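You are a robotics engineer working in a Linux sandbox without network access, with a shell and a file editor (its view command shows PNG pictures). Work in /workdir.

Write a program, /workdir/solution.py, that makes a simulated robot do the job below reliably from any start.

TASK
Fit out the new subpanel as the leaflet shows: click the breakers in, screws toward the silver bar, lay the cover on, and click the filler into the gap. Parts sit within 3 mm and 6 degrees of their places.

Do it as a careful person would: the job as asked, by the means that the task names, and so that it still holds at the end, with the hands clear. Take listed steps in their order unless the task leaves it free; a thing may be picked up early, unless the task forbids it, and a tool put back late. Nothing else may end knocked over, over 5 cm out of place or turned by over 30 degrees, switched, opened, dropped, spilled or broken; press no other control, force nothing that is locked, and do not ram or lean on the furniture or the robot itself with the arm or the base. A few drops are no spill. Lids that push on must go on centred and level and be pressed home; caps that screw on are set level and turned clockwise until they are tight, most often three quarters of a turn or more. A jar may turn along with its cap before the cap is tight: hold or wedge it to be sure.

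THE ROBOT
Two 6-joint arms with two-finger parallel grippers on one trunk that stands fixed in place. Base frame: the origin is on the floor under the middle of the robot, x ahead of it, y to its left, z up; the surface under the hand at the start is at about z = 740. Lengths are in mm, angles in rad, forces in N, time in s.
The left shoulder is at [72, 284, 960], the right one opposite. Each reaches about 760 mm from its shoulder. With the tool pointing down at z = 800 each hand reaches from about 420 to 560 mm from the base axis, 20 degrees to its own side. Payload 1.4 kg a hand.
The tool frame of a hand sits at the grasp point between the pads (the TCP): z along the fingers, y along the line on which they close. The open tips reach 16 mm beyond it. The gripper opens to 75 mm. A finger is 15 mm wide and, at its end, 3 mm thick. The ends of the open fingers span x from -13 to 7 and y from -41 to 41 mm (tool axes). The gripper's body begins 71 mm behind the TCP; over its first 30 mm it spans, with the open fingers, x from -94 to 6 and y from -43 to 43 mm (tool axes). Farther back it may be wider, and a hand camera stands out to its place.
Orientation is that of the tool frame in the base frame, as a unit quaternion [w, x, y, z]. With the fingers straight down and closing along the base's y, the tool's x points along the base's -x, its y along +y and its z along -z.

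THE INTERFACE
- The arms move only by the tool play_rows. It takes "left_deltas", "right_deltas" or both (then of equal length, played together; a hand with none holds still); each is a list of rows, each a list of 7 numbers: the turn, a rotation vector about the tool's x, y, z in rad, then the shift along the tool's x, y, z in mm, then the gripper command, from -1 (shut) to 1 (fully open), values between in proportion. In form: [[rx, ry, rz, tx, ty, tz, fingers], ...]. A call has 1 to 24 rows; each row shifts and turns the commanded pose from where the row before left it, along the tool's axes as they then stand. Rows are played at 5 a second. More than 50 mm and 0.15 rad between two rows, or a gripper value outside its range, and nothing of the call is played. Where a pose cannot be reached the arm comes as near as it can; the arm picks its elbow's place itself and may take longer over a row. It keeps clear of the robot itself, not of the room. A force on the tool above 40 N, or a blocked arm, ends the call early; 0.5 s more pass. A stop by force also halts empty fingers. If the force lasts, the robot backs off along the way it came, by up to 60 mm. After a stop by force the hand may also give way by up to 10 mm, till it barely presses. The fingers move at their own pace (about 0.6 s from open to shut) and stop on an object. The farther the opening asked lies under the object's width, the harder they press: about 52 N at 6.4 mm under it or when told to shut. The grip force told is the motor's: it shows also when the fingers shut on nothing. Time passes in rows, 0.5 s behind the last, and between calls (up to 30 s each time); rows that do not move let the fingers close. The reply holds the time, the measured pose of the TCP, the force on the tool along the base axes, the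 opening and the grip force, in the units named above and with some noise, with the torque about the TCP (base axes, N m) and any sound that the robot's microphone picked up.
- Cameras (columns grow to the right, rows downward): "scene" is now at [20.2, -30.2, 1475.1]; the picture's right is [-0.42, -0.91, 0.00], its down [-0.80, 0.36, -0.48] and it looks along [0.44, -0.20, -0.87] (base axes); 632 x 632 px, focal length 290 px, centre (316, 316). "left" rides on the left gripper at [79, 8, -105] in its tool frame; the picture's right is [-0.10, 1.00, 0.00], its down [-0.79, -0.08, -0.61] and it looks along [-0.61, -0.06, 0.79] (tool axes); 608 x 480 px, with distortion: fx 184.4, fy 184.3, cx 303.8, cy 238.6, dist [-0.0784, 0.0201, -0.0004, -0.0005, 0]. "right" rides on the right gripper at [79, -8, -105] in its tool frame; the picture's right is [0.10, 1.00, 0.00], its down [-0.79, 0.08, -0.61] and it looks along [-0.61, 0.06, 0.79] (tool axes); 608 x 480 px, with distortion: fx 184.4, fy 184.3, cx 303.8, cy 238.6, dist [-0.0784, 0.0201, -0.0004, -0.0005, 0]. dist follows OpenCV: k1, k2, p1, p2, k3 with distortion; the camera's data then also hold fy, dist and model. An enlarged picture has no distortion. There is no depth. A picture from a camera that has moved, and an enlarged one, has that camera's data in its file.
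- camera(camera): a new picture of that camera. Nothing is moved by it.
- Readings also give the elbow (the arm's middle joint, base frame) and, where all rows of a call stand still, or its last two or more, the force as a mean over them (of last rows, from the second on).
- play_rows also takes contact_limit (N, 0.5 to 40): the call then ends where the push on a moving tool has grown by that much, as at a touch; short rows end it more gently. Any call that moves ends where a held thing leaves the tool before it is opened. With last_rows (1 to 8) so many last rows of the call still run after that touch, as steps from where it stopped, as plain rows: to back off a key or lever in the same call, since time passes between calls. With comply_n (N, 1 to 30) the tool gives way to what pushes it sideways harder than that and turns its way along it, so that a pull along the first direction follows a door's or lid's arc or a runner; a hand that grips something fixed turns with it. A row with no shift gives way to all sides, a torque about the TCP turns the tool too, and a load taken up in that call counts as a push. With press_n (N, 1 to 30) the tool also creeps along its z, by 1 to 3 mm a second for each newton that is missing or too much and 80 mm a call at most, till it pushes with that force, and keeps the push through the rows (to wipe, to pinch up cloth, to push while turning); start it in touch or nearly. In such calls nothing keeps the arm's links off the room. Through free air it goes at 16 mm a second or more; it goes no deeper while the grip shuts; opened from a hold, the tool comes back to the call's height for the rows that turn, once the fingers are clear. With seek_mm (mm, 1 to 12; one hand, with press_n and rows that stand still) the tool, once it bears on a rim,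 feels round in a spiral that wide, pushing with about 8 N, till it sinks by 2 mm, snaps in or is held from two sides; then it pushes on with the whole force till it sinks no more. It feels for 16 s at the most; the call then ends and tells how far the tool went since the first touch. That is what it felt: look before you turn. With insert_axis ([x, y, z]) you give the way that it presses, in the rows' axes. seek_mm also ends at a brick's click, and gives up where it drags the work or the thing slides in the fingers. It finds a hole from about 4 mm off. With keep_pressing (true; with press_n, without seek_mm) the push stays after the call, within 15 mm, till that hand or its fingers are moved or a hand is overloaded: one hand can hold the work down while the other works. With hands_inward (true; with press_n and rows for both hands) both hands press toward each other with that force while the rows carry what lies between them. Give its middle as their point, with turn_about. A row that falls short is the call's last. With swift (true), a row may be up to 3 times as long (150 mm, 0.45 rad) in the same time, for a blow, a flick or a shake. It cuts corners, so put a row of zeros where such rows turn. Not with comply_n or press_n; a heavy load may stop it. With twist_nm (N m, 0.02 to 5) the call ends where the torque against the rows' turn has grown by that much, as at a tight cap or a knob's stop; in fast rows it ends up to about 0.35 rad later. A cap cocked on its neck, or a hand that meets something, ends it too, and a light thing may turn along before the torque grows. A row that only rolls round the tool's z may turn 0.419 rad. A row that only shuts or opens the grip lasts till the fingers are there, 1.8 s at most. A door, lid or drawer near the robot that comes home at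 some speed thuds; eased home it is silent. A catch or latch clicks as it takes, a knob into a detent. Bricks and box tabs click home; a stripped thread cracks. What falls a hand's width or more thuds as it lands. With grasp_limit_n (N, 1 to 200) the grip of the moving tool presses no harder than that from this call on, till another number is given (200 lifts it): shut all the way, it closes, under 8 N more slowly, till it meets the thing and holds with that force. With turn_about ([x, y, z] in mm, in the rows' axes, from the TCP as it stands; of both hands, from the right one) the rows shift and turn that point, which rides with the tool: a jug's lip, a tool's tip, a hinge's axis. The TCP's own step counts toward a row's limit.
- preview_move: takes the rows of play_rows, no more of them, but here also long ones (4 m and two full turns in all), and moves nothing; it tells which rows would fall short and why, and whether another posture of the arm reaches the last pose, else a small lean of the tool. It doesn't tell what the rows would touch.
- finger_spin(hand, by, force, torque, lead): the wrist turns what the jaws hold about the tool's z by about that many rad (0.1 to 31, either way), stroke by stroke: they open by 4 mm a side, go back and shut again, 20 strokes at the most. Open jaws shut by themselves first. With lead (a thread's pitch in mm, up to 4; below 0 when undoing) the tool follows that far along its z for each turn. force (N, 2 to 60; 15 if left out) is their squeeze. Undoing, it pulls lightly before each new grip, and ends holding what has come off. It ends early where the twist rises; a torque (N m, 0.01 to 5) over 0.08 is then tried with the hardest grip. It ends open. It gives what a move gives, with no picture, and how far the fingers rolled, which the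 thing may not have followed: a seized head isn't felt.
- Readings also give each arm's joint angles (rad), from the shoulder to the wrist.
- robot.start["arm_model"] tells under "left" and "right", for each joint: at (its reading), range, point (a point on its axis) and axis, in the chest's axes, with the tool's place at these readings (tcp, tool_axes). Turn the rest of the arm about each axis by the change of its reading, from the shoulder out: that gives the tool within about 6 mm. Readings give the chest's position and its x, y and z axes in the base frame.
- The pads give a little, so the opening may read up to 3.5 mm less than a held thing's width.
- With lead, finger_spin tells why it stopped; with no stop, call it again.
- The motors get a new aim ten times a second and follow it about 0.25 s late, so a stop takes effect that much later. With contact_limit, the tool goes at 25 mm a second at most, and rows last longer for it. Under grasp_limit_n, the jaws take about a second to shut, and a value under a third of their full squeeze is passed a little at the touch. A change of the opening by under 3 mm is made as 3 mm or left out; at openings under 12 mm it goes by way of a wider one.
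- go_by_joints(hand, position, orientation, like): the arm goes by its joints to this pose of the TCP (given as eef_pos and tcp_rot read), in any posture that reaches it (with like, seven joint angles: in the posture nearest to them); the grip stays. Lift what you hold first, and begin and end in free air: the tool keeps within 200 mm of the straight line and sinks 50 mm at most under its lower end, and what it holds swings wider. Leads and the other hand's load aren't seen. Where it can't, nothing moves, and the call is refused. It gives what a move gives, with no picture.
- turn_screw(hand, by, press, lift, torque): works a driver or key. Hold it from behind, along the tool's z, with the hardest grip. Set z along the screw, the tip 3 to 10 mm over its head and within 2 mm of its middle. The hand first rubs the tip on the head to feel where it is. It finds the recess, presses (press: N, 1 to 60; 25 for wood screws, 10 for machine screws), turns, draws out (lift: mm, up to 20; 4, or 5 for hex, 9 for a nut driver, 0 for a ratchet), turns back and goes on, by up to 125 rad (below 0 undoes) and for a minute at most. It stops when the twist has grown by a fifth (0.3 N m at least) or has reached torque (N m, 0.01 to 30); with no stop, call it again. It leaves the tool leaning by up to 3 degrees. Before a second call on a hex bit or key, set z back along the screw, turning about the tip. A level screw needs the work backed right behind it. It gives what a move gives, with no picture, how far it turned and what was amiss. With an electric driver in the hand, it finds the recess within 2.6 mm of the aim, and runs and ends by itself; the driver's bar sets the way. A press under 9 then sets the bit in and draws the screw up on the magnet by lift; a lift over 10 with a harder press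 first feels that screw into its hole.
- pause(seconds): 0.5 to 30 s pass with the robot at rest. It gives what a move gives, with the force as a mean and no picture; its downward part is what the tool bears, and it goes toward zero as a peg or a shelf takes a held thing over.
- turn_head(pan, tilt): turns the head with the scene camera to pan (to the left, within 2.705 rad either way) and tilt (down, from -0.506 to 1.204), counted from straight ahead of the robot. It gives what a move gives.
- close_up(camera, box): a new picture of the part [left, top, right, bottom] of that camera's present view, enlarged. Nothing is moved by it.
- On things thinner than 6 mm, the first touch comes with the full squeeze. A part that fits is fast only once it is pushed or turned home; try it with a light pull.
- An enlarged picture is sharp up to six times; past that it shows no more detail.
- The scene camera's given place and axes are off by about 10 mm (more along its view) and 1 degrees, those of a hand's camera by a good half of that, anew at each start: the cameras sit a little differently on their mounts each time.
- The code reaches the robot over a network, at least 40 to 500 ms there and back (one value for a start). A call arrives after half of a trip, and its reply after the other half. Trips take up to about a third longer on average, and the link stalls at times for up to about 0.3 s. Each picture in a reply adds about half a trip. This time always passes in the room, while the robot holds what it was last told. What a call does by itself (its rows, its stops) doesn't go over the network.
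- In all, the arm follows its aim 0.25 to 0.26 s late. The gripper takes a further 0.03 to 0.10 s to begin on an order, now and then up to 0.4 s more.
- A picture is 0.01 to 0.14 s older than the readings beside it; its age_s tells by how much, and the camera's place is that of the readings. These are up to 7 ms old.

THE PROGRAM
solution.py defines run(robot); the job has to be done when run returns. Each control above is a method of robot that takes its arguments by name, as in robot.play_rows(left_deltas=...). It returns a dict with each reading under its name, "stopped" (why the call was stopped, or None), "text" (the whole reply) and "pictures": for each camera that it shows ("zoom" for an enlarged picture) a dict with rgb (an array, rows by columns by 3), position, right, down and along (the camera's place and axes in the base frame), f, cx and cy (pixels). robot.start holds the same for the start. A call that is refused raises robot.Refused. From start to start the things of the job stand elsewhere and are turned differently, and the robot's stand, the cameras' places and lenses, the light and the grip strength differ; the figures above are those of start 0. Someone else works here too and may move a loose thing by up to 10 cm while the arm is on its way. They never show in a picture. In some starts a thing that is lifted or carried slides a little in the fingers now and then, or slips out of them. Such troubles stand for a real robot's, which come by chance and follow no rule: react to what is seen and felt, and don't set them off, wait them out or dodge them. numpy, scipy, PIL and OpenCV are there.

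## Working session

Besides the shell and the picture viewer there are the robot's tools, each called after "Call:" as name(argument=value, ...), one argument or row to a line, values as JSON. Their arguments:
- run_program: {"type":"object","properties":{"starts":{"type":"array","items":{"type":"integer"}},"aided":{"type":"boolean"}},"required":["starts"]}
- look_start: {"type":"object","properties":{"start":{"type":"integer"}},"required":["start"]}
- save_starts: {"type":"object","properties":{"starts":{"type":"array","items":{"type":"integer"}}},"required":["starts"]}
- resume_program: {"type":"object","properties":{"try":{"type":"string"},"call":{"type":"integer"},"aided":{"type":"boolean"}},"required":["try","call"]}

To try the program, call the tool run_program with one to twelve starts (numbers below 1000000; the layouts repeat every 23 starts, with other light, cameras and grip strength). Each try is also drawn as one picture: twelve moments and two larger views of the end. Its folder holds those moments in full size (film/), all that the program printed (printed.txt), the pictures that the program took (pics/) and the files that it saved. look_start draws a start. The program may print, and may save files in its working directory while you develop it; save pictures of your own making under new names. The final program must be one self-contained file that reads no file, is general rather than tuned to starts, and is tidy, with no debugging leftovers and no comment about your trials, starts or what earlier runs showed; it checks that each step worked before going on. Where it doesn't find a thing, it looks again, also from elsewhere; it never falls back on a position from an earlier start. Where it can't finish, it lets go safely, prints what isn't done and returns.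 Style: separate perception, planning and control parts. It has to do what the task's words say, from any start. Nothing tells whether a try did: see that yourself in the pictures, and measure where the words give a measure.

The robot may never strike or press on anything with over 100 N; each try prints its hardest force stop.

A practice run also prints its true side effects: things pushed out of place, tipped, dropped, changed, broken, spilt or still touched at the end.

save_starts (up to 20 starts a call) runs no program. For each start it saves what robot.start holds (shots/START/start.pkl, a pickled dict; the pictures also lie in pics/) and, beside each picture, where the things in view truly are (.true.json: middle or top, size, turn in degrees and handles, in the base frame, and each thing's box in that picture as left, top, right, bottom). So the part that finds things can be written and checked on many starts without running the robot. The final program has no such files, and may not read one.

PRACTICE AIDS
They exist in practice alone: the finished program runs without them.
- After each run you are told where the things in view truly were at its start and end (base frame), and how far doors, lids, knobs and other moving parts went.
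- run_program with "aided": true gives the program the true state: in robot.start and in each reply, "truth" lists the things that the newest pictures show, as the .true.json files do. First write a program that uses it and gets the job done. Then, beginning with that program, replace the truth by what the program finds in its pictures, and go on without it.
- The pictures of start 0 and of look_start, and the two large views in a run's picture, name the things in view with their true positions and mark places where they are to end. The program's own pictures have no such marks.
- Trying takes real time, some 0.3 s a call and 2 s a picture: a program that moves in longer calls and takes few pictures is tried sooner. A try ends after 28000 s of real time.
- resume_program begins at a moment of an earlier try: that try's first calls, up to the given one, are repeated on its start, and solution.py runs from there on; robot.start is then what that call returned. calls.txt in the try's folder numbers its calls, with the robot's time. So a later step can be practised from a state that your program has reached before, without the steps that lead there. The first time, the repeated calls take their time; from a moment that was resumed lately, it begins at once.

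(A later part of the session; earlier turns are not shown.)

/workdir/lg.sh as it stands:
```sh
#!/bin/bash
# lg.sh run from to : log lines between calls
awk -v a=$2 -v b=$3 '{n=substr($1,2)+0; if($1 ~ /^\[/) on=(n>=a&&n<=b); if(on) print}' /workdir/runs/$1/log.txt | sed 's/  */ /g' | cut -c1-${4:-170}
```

```bash
cd /workdir; cat tmp/dev.py; cat src/i_plan.py
```

```text
import pickle,time,os,sys,types,traceback,functools
np.set_printoptions(precision=1,suppress=True,linewidth=200)
CFG=dict(resume=None,stop=None)
_S=dict(n=0,calls=0,job=None,t0=time.time(),tag='')
_F=[]
def log(*a):
    if not _F: _F.append(open('log.txt','w'))
    _print('[%d %.0f]'%(_S['calls'],_S['job'].link.last['time'] if _S['job'] else 0),*a,file=_F[0],flush=True)
import builtins
_print=builtins.print
def print(*a): log('PRINT',*a); _print('[%d]'%_S['calls'],*[str(x)[:110] for x in a])
_call=Link.call
def call(self,name,**k):
    r=_call(self,name,**k); _S['calls']+=1
    if name=='play_rows':
        side='left' if 'left_deltas' in k else 'right'
        heard=[l for l in r['text'].split('\n') if l.startswith('heard')]
        if (r['stopped'] and 'as much as' not in r['stopped']) or heard: log('   !',side,r['stopped'],heard,r[side+'_force'],r[side+'_finger_gap'])
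    return r
Link.call=call
_bf=Eyes.best_fit
def best_fit(self,view,shape,T,spread,pivot,solids,slides=()):
    fit=_bf(self,view,shape,T,spread,pivot,solids,slides); _S['fit']=fit
    if view.width<1000:
        _S['n']+=1
        im=(255*(view.rgb/255.)**.7).astype(np.uint8).copy()
        for p in Edges(view,shape,fit.T,3,solids).pixels: cv2.circle(im,tuple(np.round(p*16).astype(int)),12,(0,255,0),-1,cv2.LINE_AA,4)
        cv2.putText(im,'#%d %s %.2f'%(_S['n'],_S['tag'],fit.score),(5,18),0,.6,(255,0,0),2)
        cv2.imwrite('n%03d.jpg'%_S['n'],im[:,:,::-1],[1,80])
    _S['txt']='#%d sc %.2f least %.2f merit %.2f moved %s %.1fdeg'%(_S['n'],fit.score,fit.quality,fit.merit,twist_between(T,fit.T,pivot)[:3],gap(T,fit.T)[1])
    return fit
Eyes.best_fit=best_fit
_look=Eyes.look
def truth_of(thing,p):
    t=_S['job'].link.last.get('truth')
    if not t: return ''
    t=t['things'] if isinstance(t,dict) else t
    t=[x for x in t if 'centre' in x and (thing.kind.split()[0] in x['name'] if thing.kind!='panel' else x['name']=='new subpanel')]
    if not t: return ' T:unseen'
    x=min(t,key=lambda x:np.linalg.norm(np.array(x['centre'])-p)); d=np.array(x['centre'])-p
    return ' T:%s tilt%s'%(d[:2].round(),x['tilt']) if np.linalg.norm(d[:2])>14 else ''
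def look(self,sensor,thing,view=None,least=0.4):
    _S['tag']=thing.kind; v=_look(self,sensor,thing,view,least); x=''
    if isinstance(thing,Breaker):
        x='sure %.1f %.2f'%(thing.sure_of_ends,thing.sure_of_nose)
        if v is not None and isinstance(sensor,Arm):
            m=colour_misfits(v,thing.shape,thing.T,self.screens(sensor,v,thing)); x+=' col '+' '.join('%s%.1f'%(k[0],m[k]) for k in m)
    log('    look',getattr(sensor,'side','head'),thing.kind,_S['txt'],x,truth_of(thing,thing.middle) if isinstance(sensor,Arm) else '','' if v is not None else 'FAILED'); return v
Eyes.look=look
_lih=Eyes.look_in_hand
def lih(self,arm,view=None,doubt=1.0):
    _S['tag']='hand '+arm.load.kind; v=_lih(self,arm,view,doubt); D=inv(arm.grasp.T)@inv(arm.hold)
    log('    inhand',_S['txt'],'off nominal',D[:3,3],np.degrees(rotvec(D[:3,:3])),'' if v is not None else 'FAILED'); return v
Eyes.look_in_hand=lih
def desc(g):
    if abs(g.T[0,1])>.9 and g.width>20: return 'W%s/%d'%(g.T[1:3,2].round(1),g.area)
    d=g.T[:3,2]; return ('N%+.0f'%np.degrees(np.arctan2(-d[0]-d[1],-d[2])) if g.width<51 else 'H')+'/%d'%g.area
def wrap_(cls,name,before=None,after=None):
    f=getattr(cls,name)
    def g(self,*a,**k):
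        if before: before(self,*a,**k)
        r=f(self,*a,**k)
        if after: after(self,r,*a,**k)
        return r
    setattr(cls,name,g)
wrap_(Hands,'pick',lambda s,a,p,g:log('  pick',a.side,p.kind,desc(g),p.middle))
wrap_(Hands,'let_down',lambda s,a,P:(_S.pop('seat',0),None)[1] or log('  set_down',a.side,apply(P,a.load.shape.middle),P[2,:3]))
wrap_(Hands,'push',lambda s,t,a,dr,tools,e:log('  drag' if dr else '  push',a.side,t.kind,t.middle,'->',apply(e,t.shape.middle),'at',apply(inv(t.T),apply(tools[1],PAD))),lambda s,r,t,*a:log('  pushed to',t.middle,'%.0f'%heading(t.T[:3,0])))
wrap_(Hands,'install',lambda s,a,seat,*r:(_S.update(seat=seat),log('  install',a.side,a.load.kind,desc(a.grasp))))
def rel(a): 
    D=inv(_S['job'].site.panel.T@_S['seat'])@a.pose()@a.hold; return '%s %s'%(D[:3,3],np.degrees(rotvec(D[:3,:3])))
wrap_(Hands,'sight',None,lambda s,r,a,seat:log('    rel',rel(a)))
wrap_(Hands,'lower_into',None,lambda s,r,a,*x:log('    lowered',rel(a),'F',a.read('force')))
wrap_(Hands,'press_home',None,lambda s,r,a,*x:log('    pressed',s.link.clicks,rel(a) if a.load else '','F',a.read('force')))
wrap_(Hands,'press_again',lambda s,a,g,seat:log('  press_again',a.side,desc(g),seat[:3,3]))
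wrap_(Arm,'feel_down',None,lambda s,r,*a:log('    feel left %.1f'%r,s.read('force')))
wrap_(Arm,'bear',None,lambda s,r,f:log('      bear %.1f'%f,s.read('force'),s.read('wrist_torque'),rel(s) if s.load is not None and 'seat' in _S else ''))
wrap_(Job,'look_near',lambda s,p:log('  look_near',p))
wrap_(Arm,'set_opening',None,lambda s,r,o:log('    opening %.0f ->'%o,s.read('finger_gap'),s.read('force')))
wrap_(Job,'look_for_fallen',lambda s,t,p:(_S.update(hunted=t),log('  look_for_fallen',t.kind,t.lost_near)))
_finds=Hunt.finds
def finds(self,seats):
    t0=time.time(); job=_S['job']; r=_finds(self,seats); _S['n']+=1; kind=_S['hunted'].kind
    t=job.link.last.get('truth') or []; t=t['things'] if isinstance(t,dict) else t; t=[x for x in t if 'centre' in x and kind.split()[0] in x['name']]
    v=self.change.view
    pickle.dump(dict(rgb=self.view.rgb,f=self.view.f,centre=self.view.centre,cam=self.view.T,kind=kind,solids=self.solids,spot=self.spot,truth=t,seats=seats,map=(self.change.map*127).astype(np.int8),plan=(v.f,v.centre,v.T),
        blocks=[(b.low,b.high,x.T@b.frame) for x in job.site.placed() for b in x.shape.blocks],found=r),open('h%03d.pkl'%_S['n'],'wb'))
    im=(255*(self.view.rgb/255.)**.7).astype(np.uint8).copy()
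    for fs,c in zip(r,((0,255,0),)):
        for p in Edges(self.view,self.shape,fs[1],3,self.solids).pixels: cv2.circle(im,tuple(np.round(p*16).astype(int)),12,c,-1,cv2.LINE_AA,4)
    cv2.imwrite('n%03d.jpg'%_S['n'],im[:,:,::-1],[1,80])
    t=min(t,key=lambda x:np.linalg.norm(np.array(x['centre'])-self.spot),default=None)
    log('    hunt #%d %.0fs'%(_S['n'],time.time()-t0),self.spot[:2].round(),t and 'T:%s t%.0f'%(np.round(t['centre']),t['tilt']),*['| %.2f %s t%.0f'%(w,apply(T,self.shape.middle).round(),np.degrees(np.arccos(T[2,2]))) for w,T in r[:3]]); return r
Hunt.finds=finds
wrap_(Eyes,'choose',lambda s,a,t,f:_S.update(tag='choose'),lambda s,r,a,t,f:log('    choose',r is not None,t.middle,'t%.0f'%np.degrees(np.arccos(min(t.T[2,2],1))),t.astray))
_follow=Arm.follow
def follow(self,poses,step=40.,turn=7.,**k):
    r=_follow(self,poses,step,turn,**k)
    if len(poses) and step>=40:
        d,a=gap(self.pose(),poses[-1])
        if d>8 or a>3: log('    path end error %.1f mm %.1f deg'%(d,a),self.side,poses[0][:3,3],poses[-1][:3,3],self.pose()[:3,3],len(poses),self.joints().round(2).tolist(),[l for l in self.link.last['text'].split('\n') if not l.startswith(('left','right','chest','head','time'))])
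    return r
Arm.follow=follow
_cm=calibrate_mount
def calibrate_mount(arm):
    r=_cm(arm); log('  mount',arm.side,r,(arm.mount-arm.mount_told)[:3,3],'%.1f'%gap(arm.mount,arm.mount_told)[1]); return r
def _module():
    m=types.ModuleType('sol'); m.__dict__.update(globals()); sys.modules['sol']=m
    for c in list(globals().values()):
        if isinstance(c,type) and c.__module__==__name__: c.__module__='sol'
def save(job,name):
    _module(); r=job.link.robot; job.link.robot=None; [os.remove(f) for f in os.listdir('.') if f.startswith('ck_secure')]; job.link.last.pop('pictures',None)
    pickle.dump((job,_S['calls']),open(name,'wb')); job.link.robot=r
class Stop(Exception): pass
_att=Job.attempt
def attempt(self,step,*a):
    name=step.__name__+''.join(str(x) for x in a if np.isscalar(x))
    log('STEP',name,'real %.0f'%(time.time()-_S['t0'])); save(self,'ck_%s.pkl'%name)
    if name==CFG['stop']: raise Stop
    return _att(self,step,*a)
Job.attempt=attempt
wrap_(Job,'look_round',None,lambda s,r:log('  survey',[(t.kind[:3],t.middle[:2].round().astype(int).tolist()) for t in s.site.placed()]))
def run(robot):
    if CFG.get('main'): _S['job']=job=Job(robot); return CFG['main'](job)
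    if isinstance(CFG['resume'],list):
        when=lambda p:[float(l.split()[1][:-1]) for l in open('/workdir/runs/'+p.split('/')[0]+'/log.txt') if 'STEP '+p.split('ck_')[1][:-4]+' ' in l][-1]
        CFG['resume']=min(CFG['resume'],key=lambda p:abs(when(p)-robot.start['time']))
    if CFG['resume']:
        _module(); job,_S['calls']=pickle.load(open('/workdir/runs/'+CFG['resume'],'rb')); job.link.robot=robot; job.link.last.update(robot.start); job.site.routers.clear()
    else: job=Job(robot)
    _S['job']=job
    try: job.run(); print('FINISHED real %.0f'%(time.time()-_S['t0']))
    except Stop: log('stopped')
    except Exception: log(traceback.format_exc()); _print(traceback.format_exc()[-500:]); save(job,'ck_fail.pkl')
# ======================================================================================
# Planning: clearance and paths
# ======================================================================================

class Obstacles:
    """The table and a set of boxes above it."""

    def __init__(self, blocks):
        self.middles, self.halves, self.axes = (
            np.array([getattr(b, key) for b in blocks], np.float32) for key in ("middle", "half", "axes"))
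        self.reach = np.einsum("bij,bj->bi", np.abs(self.axes), self.halves)

    def clearance(self, centres, radii, cap=30.0, table=True):
        """For each row of spheres the least room left, up to the cap."""
        room = np.full(centres.shape[:2], cap, np.float32)
        if table:
            room = np.minimum(room, centres[..., 2] - radii - TABLE)
        flat, room = centres.reshape(-1, 3).astype(np.float32), room.reshape(-1)
        radii = np.broadcast_to(radii, centres.shape[:2]).reshape(-1)
        low, high = (flat - radii[:, None]).min(0) - cap, (flat + radii[:, None]).max(0) + cap
        for k in np.flatnonzero(((self.middles + self.reach > low) & (self.middles - self.reach < high)).all(1)):
            d = np.abs((flat - self.middles[k]) @ self.axes[k]) - self.halves[k]
            outside = np.maximum(d, 0)
            depth = np.sqrt(np.einsum("pi,pi->p", outside, outside)) + np.minimum(d.max(1), 0)
            room = np.minimum(room, depth - radii)
        return room.reshape(centres.shape[:2]).min(1)

    def room(self, poses, spheres, **options):
        """The same for spheres that ride with each of a stack of poses."""
        centres = spheres[:, :3] @ poses[:, :3, :3].transpose(0, 2, 1) + poses[:, None, :3, 3]
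        return self.clearance(centres, spheres[:, 3], **options)


def filled(shape, size=14.0):
    """Spheres that fill a shape's blocks."""
    spheres = []
    for block in shape.blocks:
        radius = min(block.half.min(), size / 2)
        lines = [np.linspace(radius - h, h - radius, 1 + int(np.ceil(2 * (h - radius) / size))) for h in block.half]
        grid = np.stack(np.meshgrid(*lines), -1).reshape(-1, 3)
        spheres.append(np.column_stack([block.middle + grid @ block.axes.T, np.full(len(grid), radius)]))
    return np.concatenate(spheres)


def joint_line(a, b, step=0.06):
    return a + np.linspace(0, 1, 2 + int(np.abs(b - a).max() / step))[:, None] * (b - a)


def find_path(arm, obstacles, spheres, goal, rng, skip=0, margin=14.0):
    """Tool poses along straight lines in joint space to the goal, or None. The most direct routes may be skipped."""
    start, end = arm.solve(np.array([arm.pose(), goal]))[0]

    def room(line):
        poses = arm.place(line)
        links, radii = link_spheres(arm.solve(poses)[3])
        return np.minimum(obstacles.room(poses, spheres), obstacles.clearance(links, radii))

    ends = np.array([start, end])
    tips, slack = arm.place(ends)[:, :3, 3], room(ends) - 1.5

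    def clear(a, b):
        line = joint_line(a, b, 0.03)
        away = np.linalg.norm(arm.place(line)[:, None, :3, 3] - tips, axis=-1)
        return (room(line) >= np.minimum((slack + 0.15 * away).min(1), margin)).all()

    def lifted(q, amount):
        q = q + amount * np.array([0, -0.45, 0.1, 0.05, 0, 0])
        return np.clip(q + max(q[2] - 2.15, 0) * np.array([0, 0.4, -1, 0.4, 0, 0]), *(arm.kin.limits + [0.25, -0.25]).T)

    routes = [[]] + [[lifted(start, a), lifted(end, a)] for a in (0.3, 0.6, 1.0, 1.5)]
    for k in range(150):
        spread = np.array([0.1, 0.15, 0.25, 0.25, 0.2, 0.3]) * (0.4 + k / 75)
        routes.append([lifted(q + rng.normal(size=6) * spread, rng.uniform(0.2, 1.5)) for q in ends])
    for route in routes[skip:]:
        stops = [start, *route, end]
        if all(clear(a, b) for a, b in zip(stops, stops[1:])):
            line = np.concatenate([joint_line(a, b, 0.09)[1:] for a, b in zip(stops, stops[1:])])
            return [*arm.place(line[:-1]), goal]
    return None
```

```bash
cd /workdir; ls runs/046_start32 | head -30; ls runs/046_start32/pics | wc -l; ls runs/046_start32/pics | grep -E '^(79[5-9]|80[0-9]|81[0-4])' | head -40; cat runs/046_start32/printed.txt | tail -20
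```

```text
calls.txt
ck_clear_hands.pkl
ck_fit_breaker1.5.pkl
ck_fit_breaker10.pkl
ck_fit_breaker3.pkl
ck_fit_breaker4.pkl
ck_fit_breaker5.pkl
ck_fit_breaker6.pkl
ck_fit_breaker8.pkl
ck_fit_breaker9.pkl
ck_fit_filler.pkl
ck_lay_cover.pkl
ck_make_panel_handy.pkl
ck_prepare.pkl
film
film.png
log.txt
n001.jpg
n002.jpg
n003.jpg
n004.jpg
n005.jpg
n006.jpg
n007.jpg
n008.jpg
n009.jpg
n010.jpg
n011.jpg
n012.jpg
n013.jpg
518
796_zoom.json
796_zoom.png
803_zoom.json
803_zoom.png
804_zoom.json
804_zoom.png
811_zoom.json
811_zoom.png
[801] Setback: the right arm was held up
[1168] Setback: the filler is not where it was
[1242] The subpanel is fitted out.
[1242] FINISHED real 1568
```

```bash
cd /workdir; ./lg.sh 046_start11 135 160 200; echo ...; ./lg.sh 046_start11 195 262 200
```

```text
[137 297] feel left -0.3 [2.1, 1.6, -0.8]
[139 297] look right panel #24 sc 0.72 least 0.72 merit 0.71 moved [-0.7 -0.8 -0.2] 0.2deg 
[139 297] inhand #25 sc 0.86 least 0.86 merit 0.86 moved [ 0.1 0. -0.2] 0.4deg off nominal [-0.3 -0. 0.5] [ 0.5 -0.2 0. ] 
[139 297] rel [ 0.5 -1.2 14.7] [-0.2 -0.6 0.1]
[146 304] feel left -0.1 [-4.2, -1.7, 0.7]
[146 304] lowered [ 0.1 0. -0.1] [ 0.2 -0.3 -0.2] F [-4.2, -1.7, 0.7]
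[147 305] bear 6.0 [-11.1, 2.1, 12.4] [0.07, 0.51, -0.09] [ 0.6 1.4 -2.7] [ 0.2 -0.7 -0.1]
[148 306] bear 8.5 [-7.2, 1.3, 12.9] [0.01, 0.5, -0.09] [ 1.3 0.7 -3.5] [ 0.3 -0.8 -0.1]
[149 307] bear 11.0 [-6.8, 0.5, 14.5] [0.03, 0.44, -0.04] [ 1.8 0.8 -4.5] [ 0.7 -0.7 -0.2]
[150 308] ! right None ['heard: snap'] [-9.6, 0.6, 15.1] 41.6
[150 308] bear 13.5 [-9.6, 0.6, 15.1] [0.17, 0.2, 0.03] [ 3.1 1.5 -6.5] [ 0.8 -0.9 -0.1]
[151 309] bear 0.0 [-1.5, -0.4, 10.2] [0.16, 0.59, 0.28] [ 2.9 0.4 -4.6] [ 0.8 -1.1 -0.2]
[152 310] bear -1.0 [-0.3, 1.0, -3.3] [0.05, -0.49, -0.14] [ 2.2 -0.1 -2.1] [ 0.7 -1. -0.1]
[153 311] bear -1.0 [-4.8, -1.9, 0.6] [0.05, -0.46, 0.23] [ 2.8 -1. -3. ] [ 0.7 -1.1 -0.1]
[153 311] pressed 1 [ 2.8 -1. -3. ] [ 0.7 -1.1 -0.1] F [-4.8, -1.9, 0.6]
[154 312] ! right None ['heard: pop'] [-0.2, -0.9, -0.9] 57.6
[154 312] opening 58 -> 57.6 [-0.2, -0.9, -0.9]
[155 314] ! right None ['heard: snap'] [3.4, 0.4, -1.3] 57.6
[155 314] STEP secure real 370
[155 314] STEP fit_breaker3 real 370
...
[195 392] look right twenty #29 sc 0.68 least 0.67 merit 0.67 moved [-0.1 2.8 -1.5] 0.9deg sure 0.5 0.40 col t0.4 f6.6 g4.3 d7.5 
[198 394] look right twenty #30 sc 0.60 least 0.60 merit 0.58 moved [ 1. -1.2 3. ] 0.7deg sure 0.8 0.40 col t0.3 f6.7 g4.6 d7.5 
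[205 402] opening 0 -> 51.5 [0.3, -0.1, -0.1]
[207 404] inhand #31 sc 0.61 least 0.61 merit 0.61 moved [-0.1 0.4 1.2] 0.4deg off nominal [ 0.4 -0. 1.2] [-0.2 0.3 -0.1] 
[207 404] set_down right [315. -32.1 752.6] [1. 0. 0.]
[210 408] inhand #32 sc 0.57 least 0.57 merit 0.57 moved [ 0.1 -0.1 0. ] 0.5deg off nominal [0.5 0.1 1.3] [-0.7 0.3 -0.2] 
[214 412] feel left 0.5 [-2.9, -3.0, 8.2]
[215 413] bear 1.5 [2.8, 2.4, 7.6] [-0.18, -0.15, -0.05] 
[216 414] opening 68 -> 67.5 [0.8, 0.4, 1.3]
[218 416] look right twenty #33 sc 0.61 least 0.61 merit 0.60 moved [-2.2 -1.4 2. ] 3.8deg sure 1.2 0.40 col t1.3 f7.6 g5.4 d8.4 
[218 416] pick left twenty N+45/171 [312.7 -33.6 752.6]
[225 433] look left twenty #34 sc 0.61 least 0.61 merit 0.60 moved [ 3.3 -0.8 -2.3] 1.1deg sure 1.5 0.40 col t1.0 f7.4 g5.0 d8.2 
[228 436] look left twenty #35 sc 0.56 least 0.56 merit 0.55 moved [-0.4 -2.8 -0.1] 0.9deg sure 1.8 0.40 col t1.1 f5.0 g5.5 d5.9 
[232 441] opening 0 -> 41.4 [-0.1, 2.2, 0.6]
[233 442] ! left stopped in row 4 (left hand): the force on the tool passed its limit at 40 N (the readings are from after the stop); the commanded pose is now the measured one [] [1.0, -1.0, -0.8] 35
[235 445] PRINT Setback: the twenty slipped out of the fingers
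[248 458] look head leaflet #35 sc 0.84 least 0.84 merit 0.84 moved [ 0.1 -0. -0.1] 0.1deg 
[248 458] look head panel #35 sc 0.73 least 0.73 merit 0.72 moved [-0.1 0. 0.5] 0.3deg 
[248 458] look head cover #35 sc 0.65 least 0.65 merit 0.63 moved [ 0.2 0. -0.5] 0.5deg 
[248 458] look head filler #35 sc 0.59 least 0.59 merit 0.59 moved [ 0.1 0.1 -0. ] 0.4deg 
[248 458] look head fifteen #35 sc 0.82 least 0.82 merit 0.82 moved [ 0. -0. -0.1] 0.1deg sure 1.8 0.40 
[248 458] look head ground fault #35 sc 0.76 least 0.76 merit 0.76 moved [-0. -0. 0.] 0.1deg sure 0.5 0.40 
[248 458] look head twenty #35 sc 0.69 least 0.69 merit 0.69 moved [-0. -0. 0.] 0.1deg sure 1.2 0.40 
[248 458] look head fifteen #35 sc 0.81 least 0.81 merit 0.80 moved [ 0. -0.1 -0.1] 0.2deg sure 1.8 0.40 
[248 458] look head fifteen #35 sc 0.80 least 0.80 merit 0.80 moved [ 0. -0.1 -0.1] 0.1deg sure 1.7 0.40 
[248 458] look head twenty #35 sc 0.71 least 0.71 merit 0.71 moved [ 0. -0. 0.] 0.1deg sure 1.5 0.40 
[248 458] look head twenty #35 sc 0.66 least 0.66 merit 0.66 moved [-0.1 0. -0. ] 0.1deg sure 0.4 0.25 
[252 473] look right twenty #36 sc 0.64 least 0.64 merit 0.64 moved [-0.4 0.3 0.1] 0.6deg sure 0.8 0.40 col t1.0 f7.3 g5.4 d8.2 
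[252 473] survey [('lea', [837, -223]), ('pan', [490, -242]), ('cov', [746, 173]), ('fil', [551, -676]), ('twe', [315, -31]), ('fif', [456, -520]), ('gro', [410, 60]), ('twe', [580, -449]), ('fif', [6
[252 473] pick left twenty N+45/171 [314.6 -31.5 752.6]
[259 490] look left twenty #37 sc 0.62 least 0.62 merit 0.62 moved [ 1.4 0.1 -0.4] 0.6deg sure 1.2 0.40 col t1.5 f7.7 g5.2 d8.5 
[262 493] look left twenty #38 sc 0.59 least 0.59 merit 0.59 moved [-0.1 -0.1 0. ] 0.1deg sure 1.5 0.40 col t2.0 f7.4 g3.3 d8.3 
```

```bash
cd /workdir; cat src/o_job.py src/h_eyes.py
```

```text
# ======================================================================================
# The job
# ======================================================================================

class Job:
    TRIES_PER_STEP, SETBACKS_IN_ALL = 7, 36
    SEARCH_POINTS = cells((650, 370), (-150, 150, -450, 450))

    def __init__(self, robot):
        self.link, belief = Link(robot), Belief()
        self.head, self.arms = Head(self.link, belief), [Arm(self.link, belief, side) for side in ("left", "right")]
        self.site = Site(belief, self.arms)
        self.eyes = Eyes(belief, self.site.things)
        self.hands = Hands(self.link, self.site, self.eyes)
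        self.stale, self.setbacks, self.tries = True, 0, 0
        self.record, self.panel_judged, self.slots = None, None, None

    def missing(self):
        held = [arm.load for arm in self.arms]
        return [t for t in self.site.things if t.anchor is None and t not in held]

    def fallen(self):
        return [t for t in self.site.placed() if t.astray]

    def viewer(self, point):
        """Bring the handiest hand's camera to bear on a point. Gives its arm, or None if neither can see it."""
        for arm in sorted(self.arms, key=lambda a: (a.load is not None, np.linalg.norm(point - a.kin.base))):
            if self.hands.lookout(arm, point) is not None:
                if arm.load is not None:
                    self.put_away(arm)
                self.hands.view(arm, point)
                return arm
        return None

    def search(self, survey):
        """Find the small things that are missing, and check doubtful finds from close by."""
        missing = self.missing()
        doubtful = survey.find_small(missing)
        for thing in doubtful if self.tries < 2 else [t for t in missing if t.anchor is not None]:
            arm = self.viewer(thing.middle)
            if arm is None or self.eyes.look(arm, thing, least=0.53) is None:
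                thing.lose()

    def look_near(self, point):
        """Search round a point of the table with a hand's camera."""
        point = np.r_[point[:2], TABLE]
        arm = self.viewer(point)
        if arm is not None:
            self.search(Survey.of_spot(self.eyes, arm, point))

    def look_for_fallen(self, thing, plan):
        """Search for a thing that does not lie flat on the table, where a plan view differs from the one on record."""
        site = self.site
        change = Change(self.record, Record(plan, site.placed()), site.panel)
        seats = [site.panel.T @ seat @ end for part, seat in site.seats() if part.shape is thing.shape
                 for end in (np.eye(4), HALF_TURN)]
        for spot in change.spots(thing.lost_near, thing.shape.size):
            self.park_hands()
            picture = self.head.close_up(padded(spot[None], thing.shape.size))
            solids = self.eyes.screens(self.head, picture, thing)
            finds = Hunt(picture, change, spot, thing, solids, site.room_to_lie(thing)).finds(seats)
            if finds:
                thing.put(finds[0][1], astray=True)
                arm = self.viewer(thing.middle)
                if arm is not None:
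                    self.eyes.look(arm, site.panel)
                    view = self.eyes.choose(arm, thing, finds)
                    if view and self.eyes.look(self.head, thing, picture) and self.eyes.look(arm, thing, view):
                        return
                thing.lose()

    def park_hands(self):
        for arm in self.arms:
            self.hands.park(arm, (80, 80, 100)[self.tries % 3])

    def look_round(self):
        """Take the hands out of the way and find out where everything is."""
        site = self.site
        lost = lambda: [t for t in self.missing() if t.lost_near is not None]
        self.park_hands()
        survey = Survey.of_table(self.eyes, self.head, self.arms)
        for thing in site.placed():
            thing.loosen(4, 3)
            hidden = thing is site.panel and site.cover in lost() + self.fallen()
            if not survey.confirm(thing) and not hidden:
                thing.lose(thing.middle)
        if site.leaflet in self.missing():
            survey.find_leaflet(site.leaflet)
        for thing in (site.panel, site.cover):
            if thing in self.missing():
                survey.find_large(thing)
        if site.cover in lost() and site.panel.anchor is not None and self.record:
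            self.look_for_fallen(site.cover, survey.view)
        if not {site.leaflet, site.panel, site.cover} & {*self.missing()}:
            self.search(survey)
            for thing in lost() if self.record else ():
                self.look_for_fallen(thing, survey.view)
            for point in [t.lost_near for t in lost()] + self.SEARCH_POINTS:
                if self.missing():
                    self.look_near(point)
        if lost() or {site.leaflet, site.panel, site.cover} & {*self.missing()}:
            raise Setback("not found: " + ", ".join(t.kind for t in self.missing()))
        if not self.fallen():
            self.record = Record(survey.view, site.placed())
        self.stale = False

    def attempt(self, step, *arguments):
        """Do a step, with a new look at the table after each setback. Gives whether it was done."""
        for self.tries in range(self.TRIES_PER_STEP):
            if self.setbacks >= self.SETBACKS_IN_ALL:
                break
            try:
                if self.stale:
                    self.look_round()
                step(*arguments)
                return True
            except Setback as setback:
                print("Setback:", setback)
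                self.stale, self.setbacks = True, self.setbacks + 1
        return False

    def prepare(self):
        for arm in self.arms:
            self.hands.calibrate(arm)
        self.site.mark_spots()

    def shove(self, thing, wish):
        plan = self.site.push_for(thing, wish)
        if plan is not None:
            self.hands.push(thing, *plan)
        return plan is not None

    def put_away(self, arm, keep_free=()):
        """Set the load down at the handiest free place: flat if the hold allows, else so that it tips flat."""
        site, part = self.site, arm.load
        router, obstacles = site.router(part), site.obstacles(more=keep_free)
        steps = router.route(router.holding(arm), np.zeros(len(router.holds)), obstacles, 1)[1]
        if steps:
            return self.hands.set_down(arm, steps[0][1])
        place = None if part is site.cover else site.leaning_place(arm, part, arm.grasp, arm.hold, obstacles)[1]
        if place is None:
            raise Setback(f"no place to set the {part.kind} down")
        self.hands.let_down(arm, place)
        self.look_near(part.lost_near)
        if part.anchor is None:
            self.look_round()

    def take_up(self, parts, goal, keep_free=(), set_downs=0):
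        """Pick up the handiest of some like parts, or else slide one to where it is handier."""
        site, router, plans = self.site, self.site.router(parts[0]), []
        parts = [p for p in parts if p.anchor is not None]
        if not parts:
            raise Setback("the next part is not to be seen")
        for part in parts:
            start = router.costs_at(part.T, site.obstacles_beside(part))
            cost, steps = router.route(start, goal, site.obstacles(part, more=keep_free), set_downs)
            if steps:
                plans.append((cost, *router.holds[steps[0][0]], part))
            elif site.lies_oddly(part):
                plans.append((*site.odd_hold(part), part))
        cost, arm, grasp, part = min(plans, key=lambda plan: plan[0], default=(np.inf, None, None, None))
        if np.isfinite(cost):
            return self.hands.pick(arm, part, grasp)
        wishes = {p: site.toward_hands(p) for p in parts if not p.astray}
        if not any(self.shove(p, wishes[p]) for p in sorted(wishes, key=lambda p: wishes[p](p.T[None])[0])):
            for part in set(parts) - set(wishes):
                part.lose(part.middle)
            raise Setback(f"cannot get a good hold of the {parts[0].kind}")

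    def fetch(self, kind, seat):
        """Get a part of some kind into a hold that suits a seat, and fallen ones out of the way. Gives the arm."""
        site = self.site
        for _ in range(30):
            self.make_panel_handy()
            if not self.fallen() and not self.record.shows(site.panel):
                self.look_round()
            site.sort_breakers()
            parts, target, arm = site.loose(kind), site.panel.T @ seat, self.hands.holder()
            router, fallen = site.router(parts[0]), self.fallen()
            goal = router.costs_at(target, site.obstacles(*fallen), 80 if isinstance(parts[0], Breaker) else 55)
            if arm is None:
                if fallen and fallen[0] not in parts:
                    self.take_up(fallen[:1], np.zeros(len(site.router(fallen[0]).holds)), set_downs=1)
                else:
                    self.take_up(fallen[:1] or parts, goal)
                continue
            steps = []
            if arm.load in parts and not fallen:
                direct = workable(arm, site.obstacles(), target @ inv(arm.hold), arm.grasp.width + 6)
                steps = router.route(router.holding(arm), goal, site.obstacles(), 0 if direct else 1)[1]
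            if not steps:
                self.put_away(arm)
            elif steps[0][1] is None:
                return arm
            else:
                self.hands.set_down(arm, steps[0][1])
        raise Setback(f"cannot get a good hold of the {kind}")

    def make_panel_handy(self):
        """Slide the panel to where its seats are in easy reach, unless it still stands as it was left."""
        site = self.site
        if self.panel_judged is not None and np.all(np.less(gap(self.panel_judged, site.panel.T), (25, 8))):
            return
        goal = site.handy_panel_pose()
        for _ in range(20):
            if gap(goal, site.panel.T)[0] < 18:
                break
            lane, things = site.in_the_way(goal)
            arm = self.hands.holder()
            if arm is not None:
                self.put_away(arm, lane)
            elif things:
                self.take_up(things[:1], np.zeros(len(site.router(things[0]).holds)), lane, 1)
            elif not self.shove(site.panel, site.toward_pose(goal)):
                break
        self.panel_judged = site.panel.T

    def press_again(self, part, seat):
        router = self.site.router(part)
        costs = router.costs_at(self.site.panel.T @ seat, self.site.obstacles_round(seat))
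        if np.isfinite(costs).any():
            self.hands.press_again(*router.holds[costs.argmin()], seat)

    def fit(self, kind, seat, stages, clicks=True):
        if not self.site.taken(seat):
            self.hands.install(self.fetch(kind, seat), seat, stages, clicks)

    def fit_breaker(self, slot):
        away = sum(np.sign(slot - other) for other in self.site.filled() if abs(other - slot) < 1.6)
        stages = [(4 * away, 85), (4 * away, 42), (2.5 * away, 16), (1.2 * away, 0)]
        self.fit(LEAFLET[slot], breaker_seat(slot), stages)

    def secure(self):
        """If fewer clicks hold than there should be, press the parts again, the latest first."""
        clicked = [(part, seat) for part, seat in self.site.seated if part is not self.site.cover]
        for part, seat in reversed(clicked):
            if self.link.clicks < len(clicked) and (part is self.site.filler or self.site.cover in self.site.things):
                self.press_again(part, seat)
        self.link.clicks = len(clicked)

    def lay_cover(self):
        self.fit("cover", COVER_SEAT, [(0, 56), (0, 37), (0, 18), (0, 0)], clicks=False)

    def fit_filler(self):
        self.fit("filler", FILLER_SEAT, [(0, 52), (0, 24), (0, 13), (0, 0)])

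    def clear_hands(self):
        arm = self.hands.holder()
        if arm is not None:
            self.put_away(arm)
        for arm in self.arms:
            self.hands.park(arm)

    def assemble(self):
        site = self.site
        if self.slots is None:
            if not self.attempt(self.prepare):
                return
            self.attempt(self.make_panel_handy)
            self.slots = site.slot_order()
        for slot in 2 * self.slots:
            if slot not in site.filled() and self.attempt(self.fit_breaker, slot):
                self.attempt(self.secure)
        if len(site.filled()) == len(LEAFLET) and self.attempt(self.lay_cover) and self.attempt(self.fit_filler):
            self.attempt(self.secure)

    def run(self):
        self.assemble()
        self.stale, self.setbacks = False, 0
        self.attempt(self.clear_hands)
        left = [t.kind for t in self.site.things if t not in (self.site.leaflet, self.site.panel)]
        print("Not done, still to go in: " + ", ".join(left) if left else "The subpanel is fitted out.")


def run(robot):
    Job(robot).run()
# ======================================================================================
# Perception: keeping track of things
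# ======================================================================================

RESTING = np.r_[0.3, 0.3, 0.4, np.radians([0.3, 0.3, 0.3])]
NO_SOLIDS = np.zeros((0, 6, 4))


def zoom_box(lens, local, least):
    """The part of a picture that holds some points given in the camera's frame."""
    size = np.array([lens.width, lens.height], float)
    pixels = np.clip(lens.pixels(local[local[:, 2] > 0.35 * np.linalg.norm(local, axis=1)]), 0, size)
    if not len(pixels):
        return None
    share = np.clip((np.ptp(pixels, axis=0) / size).max(), least, 0.9)
    middle = np.clip((pixels.min(0) + pixels.max(0)) / 2, share * size / 2, (1 - share / 2) * size)
    return [*(middle - share * size / 2), *(middle + share * size / 2)]


def padded(points, margin):
    return (points[:, None] + margin * np.concatenate([np.eye(3), -np.eye(3)])).reshape(-1, 3)


def calibrate_mount(arm):
    """Find the camera's true place on the hand from the outline of the fingers."""
    view = arm.snapshot([204, 170, 404, 328])
    view.T, outline = arm.mount_told, finger_outline(arm.read("finger_gap"))
    depths = [pose(None, view.T[:3, 2] * d) for d in range(-18, 19, 3)]
    fit = max((fit_shape(view, outline, T, freedom(6, 0.4), (8, 4, 3), pivot=view.T[:3, 3], prior=np.eye(4))
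               for _, T in EdgeMaps(view, 3).best_shifts(outline, depths, 80)[:4]), key=lambda f: f.score)
    if fit.score > 0.6:
        arm.mount = inv(fit.T) @ arm.mount_told
    return fit.score > 0.6


class Eyes:
    """Keeps the belief about the things in step with what the cameras see."""

    def __init__(self, belief, things):
        self.belief, self.things = belief, things
        self.rng = np.random.default_rng(0)

    def screens(self, sensor, view, but):
        """Solids that may hide a thing from a camera."""
        solids = [sensor.screens(view, but)]
        for thing in self.things:
            if thing is not but and thing.anchor is not None:
                solids.append(moved_solids(thing.shape.solids, thing.T, 1.0))
        return np.concatenate(solids)

    def is_free(self, point):
        """Whether a point of the table lies outside the footprints of all known things."""
        return all(cv2.pointPolygonTest(cv2.convexHull(t.corners[:, :2].astype(np.float32)), point[:2].tolist(), True) < -6
                   for t in self.things if t.anchor is not None)

    def shoot(self, arm, points, margin):
        camera = arm.pose() @ arm.mount
        return arm.snapshot(zoom_box(arm.lens, apply(inv(camera), padded(points, margin)), 0.25))

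    def doubt(self, sensor, thing):
        return np.linalg.norm(self.belief.relation(sensor, thing, RESTING)[1][:, :3], 2)

    def best_fit(self, view, shape, T, spread, pivot, solids, slides=()):
        """The best fit within the spread round a pose; slides are tried along a shape that repeats in x."""
        refine = lambda start, reaches: fit_shape(view, shape, start, spread, reaches, solids, pivot, T)
        span = 3.5 * np.linalg.norm(spread[:, :3], 2) * view.f[0] / np.linalg.norm(pivot - view.T[:3, 3])
        starts = [T]
        if span > 8:
            trials = [T] + [nudged(T, x @ spread, pivot) for x in self.rng.normal(size=(24 if span < 60 else 60, 6))]
            starts += [found for _, found in EdgeMaps(view, 3).best_shifts(shape, trials, min(span, 150), solids)[:3]]
        fits = [refine(start, (8, 4, 3)) for start in starts]
        fit = max((f for f in fits if f.sought > 0.35 * max(g.sought for g in fits)), key=lambda f: f.merit)
        if len(slides) and fit.score:
            poses = [shifted(fit.T, fit.T[:3, 0] * d) for d in slides]
            best = poses[Edges(view, shape, fit.T, 0, solids).ratings(poses).argmax()]
            fit = max(fit, refine(best, (3, 2)), key=lambda f: f.merit)
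        return fit

    def look(self, sensor, thing, view=None, least=0.4):
        """Find a resting thing near where it is expected. Gives the picture, or None if it is not there."""
        if view is None:
            view = self.shoot(sensor, thing.corners, 20 + 2.5 * self.doubt(sensor, thing))
        solids = self.screens(sensor, view, thing)
        slides = np.arange(-30, 30.1, 0.75) if thing.kind == "panel" else ()
        for last in (False, True):
            H, spread = self.belief.relation(sensor, thing, RESTING)
            fit = self.best_fit(view, thing.shape, thing.T, spread, thing.middle, solids, slides)
            if last or fit.merit < 0.3 or not thing.reconsider(view, fit, solids):
                break
        if fit.merit < least:
            return None
        self.belief.absorb(H, spread, fit.step, fit.information)
        sensor.aim(view)
        thing.examine(view, self.screens(sensor, view, thing))
        return view

    def choose(self, arm, thing, finds):
        """Of some (worth, pose) finds at one spot, put a thing at the one that a hand's camera bears out best."""
        view = self.shoot(arm, apply(finds[0][1], thing.shape.corners), 45)
        solids, totals = self.screens(arm, view, thing), []
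        for worth, T in finds:
            thing.put(T, 8, 5, astray=True)
            fit = self.best_fit(view, thing.shape, T, self.belief.relation(arm, thing, RESTING)[1], thing.middle, solids)
            totals.append(worth + fit.merit + fit.found)
        T = finds[int(np.argmax(totals))][1]
        level = levelled(thing.shape, T)
        thing.put(T if level is None else level, 8, 5, astray=level is None)
        thing.forget()
        return view if max(totals) > 2.0 else None

    def look_in_hand(self, arm, view=None, doubt=1.0):
        """Find how the load sits between the fingers."""
        shape = arm.load.shape
        if view is None:
            view = self.shoot(arm, apply(arm.pose() @ arm.hold, shape.corners), 15)
        spread = freedom((2 * doubt, 0.4, 2 * doubt), (1, 3 * doubt, 1), view.tool[:3, :3])
        fit = self.best_fit(view, shape, view.tool @ arm.hold, spread, apply(view.tool, PAD),
                            self.screens(arm, view, arm.load))
        if fit.merit < 0.35:
            return None
        arm.hold = inv(view.tool) @ fit.T
        return view
```

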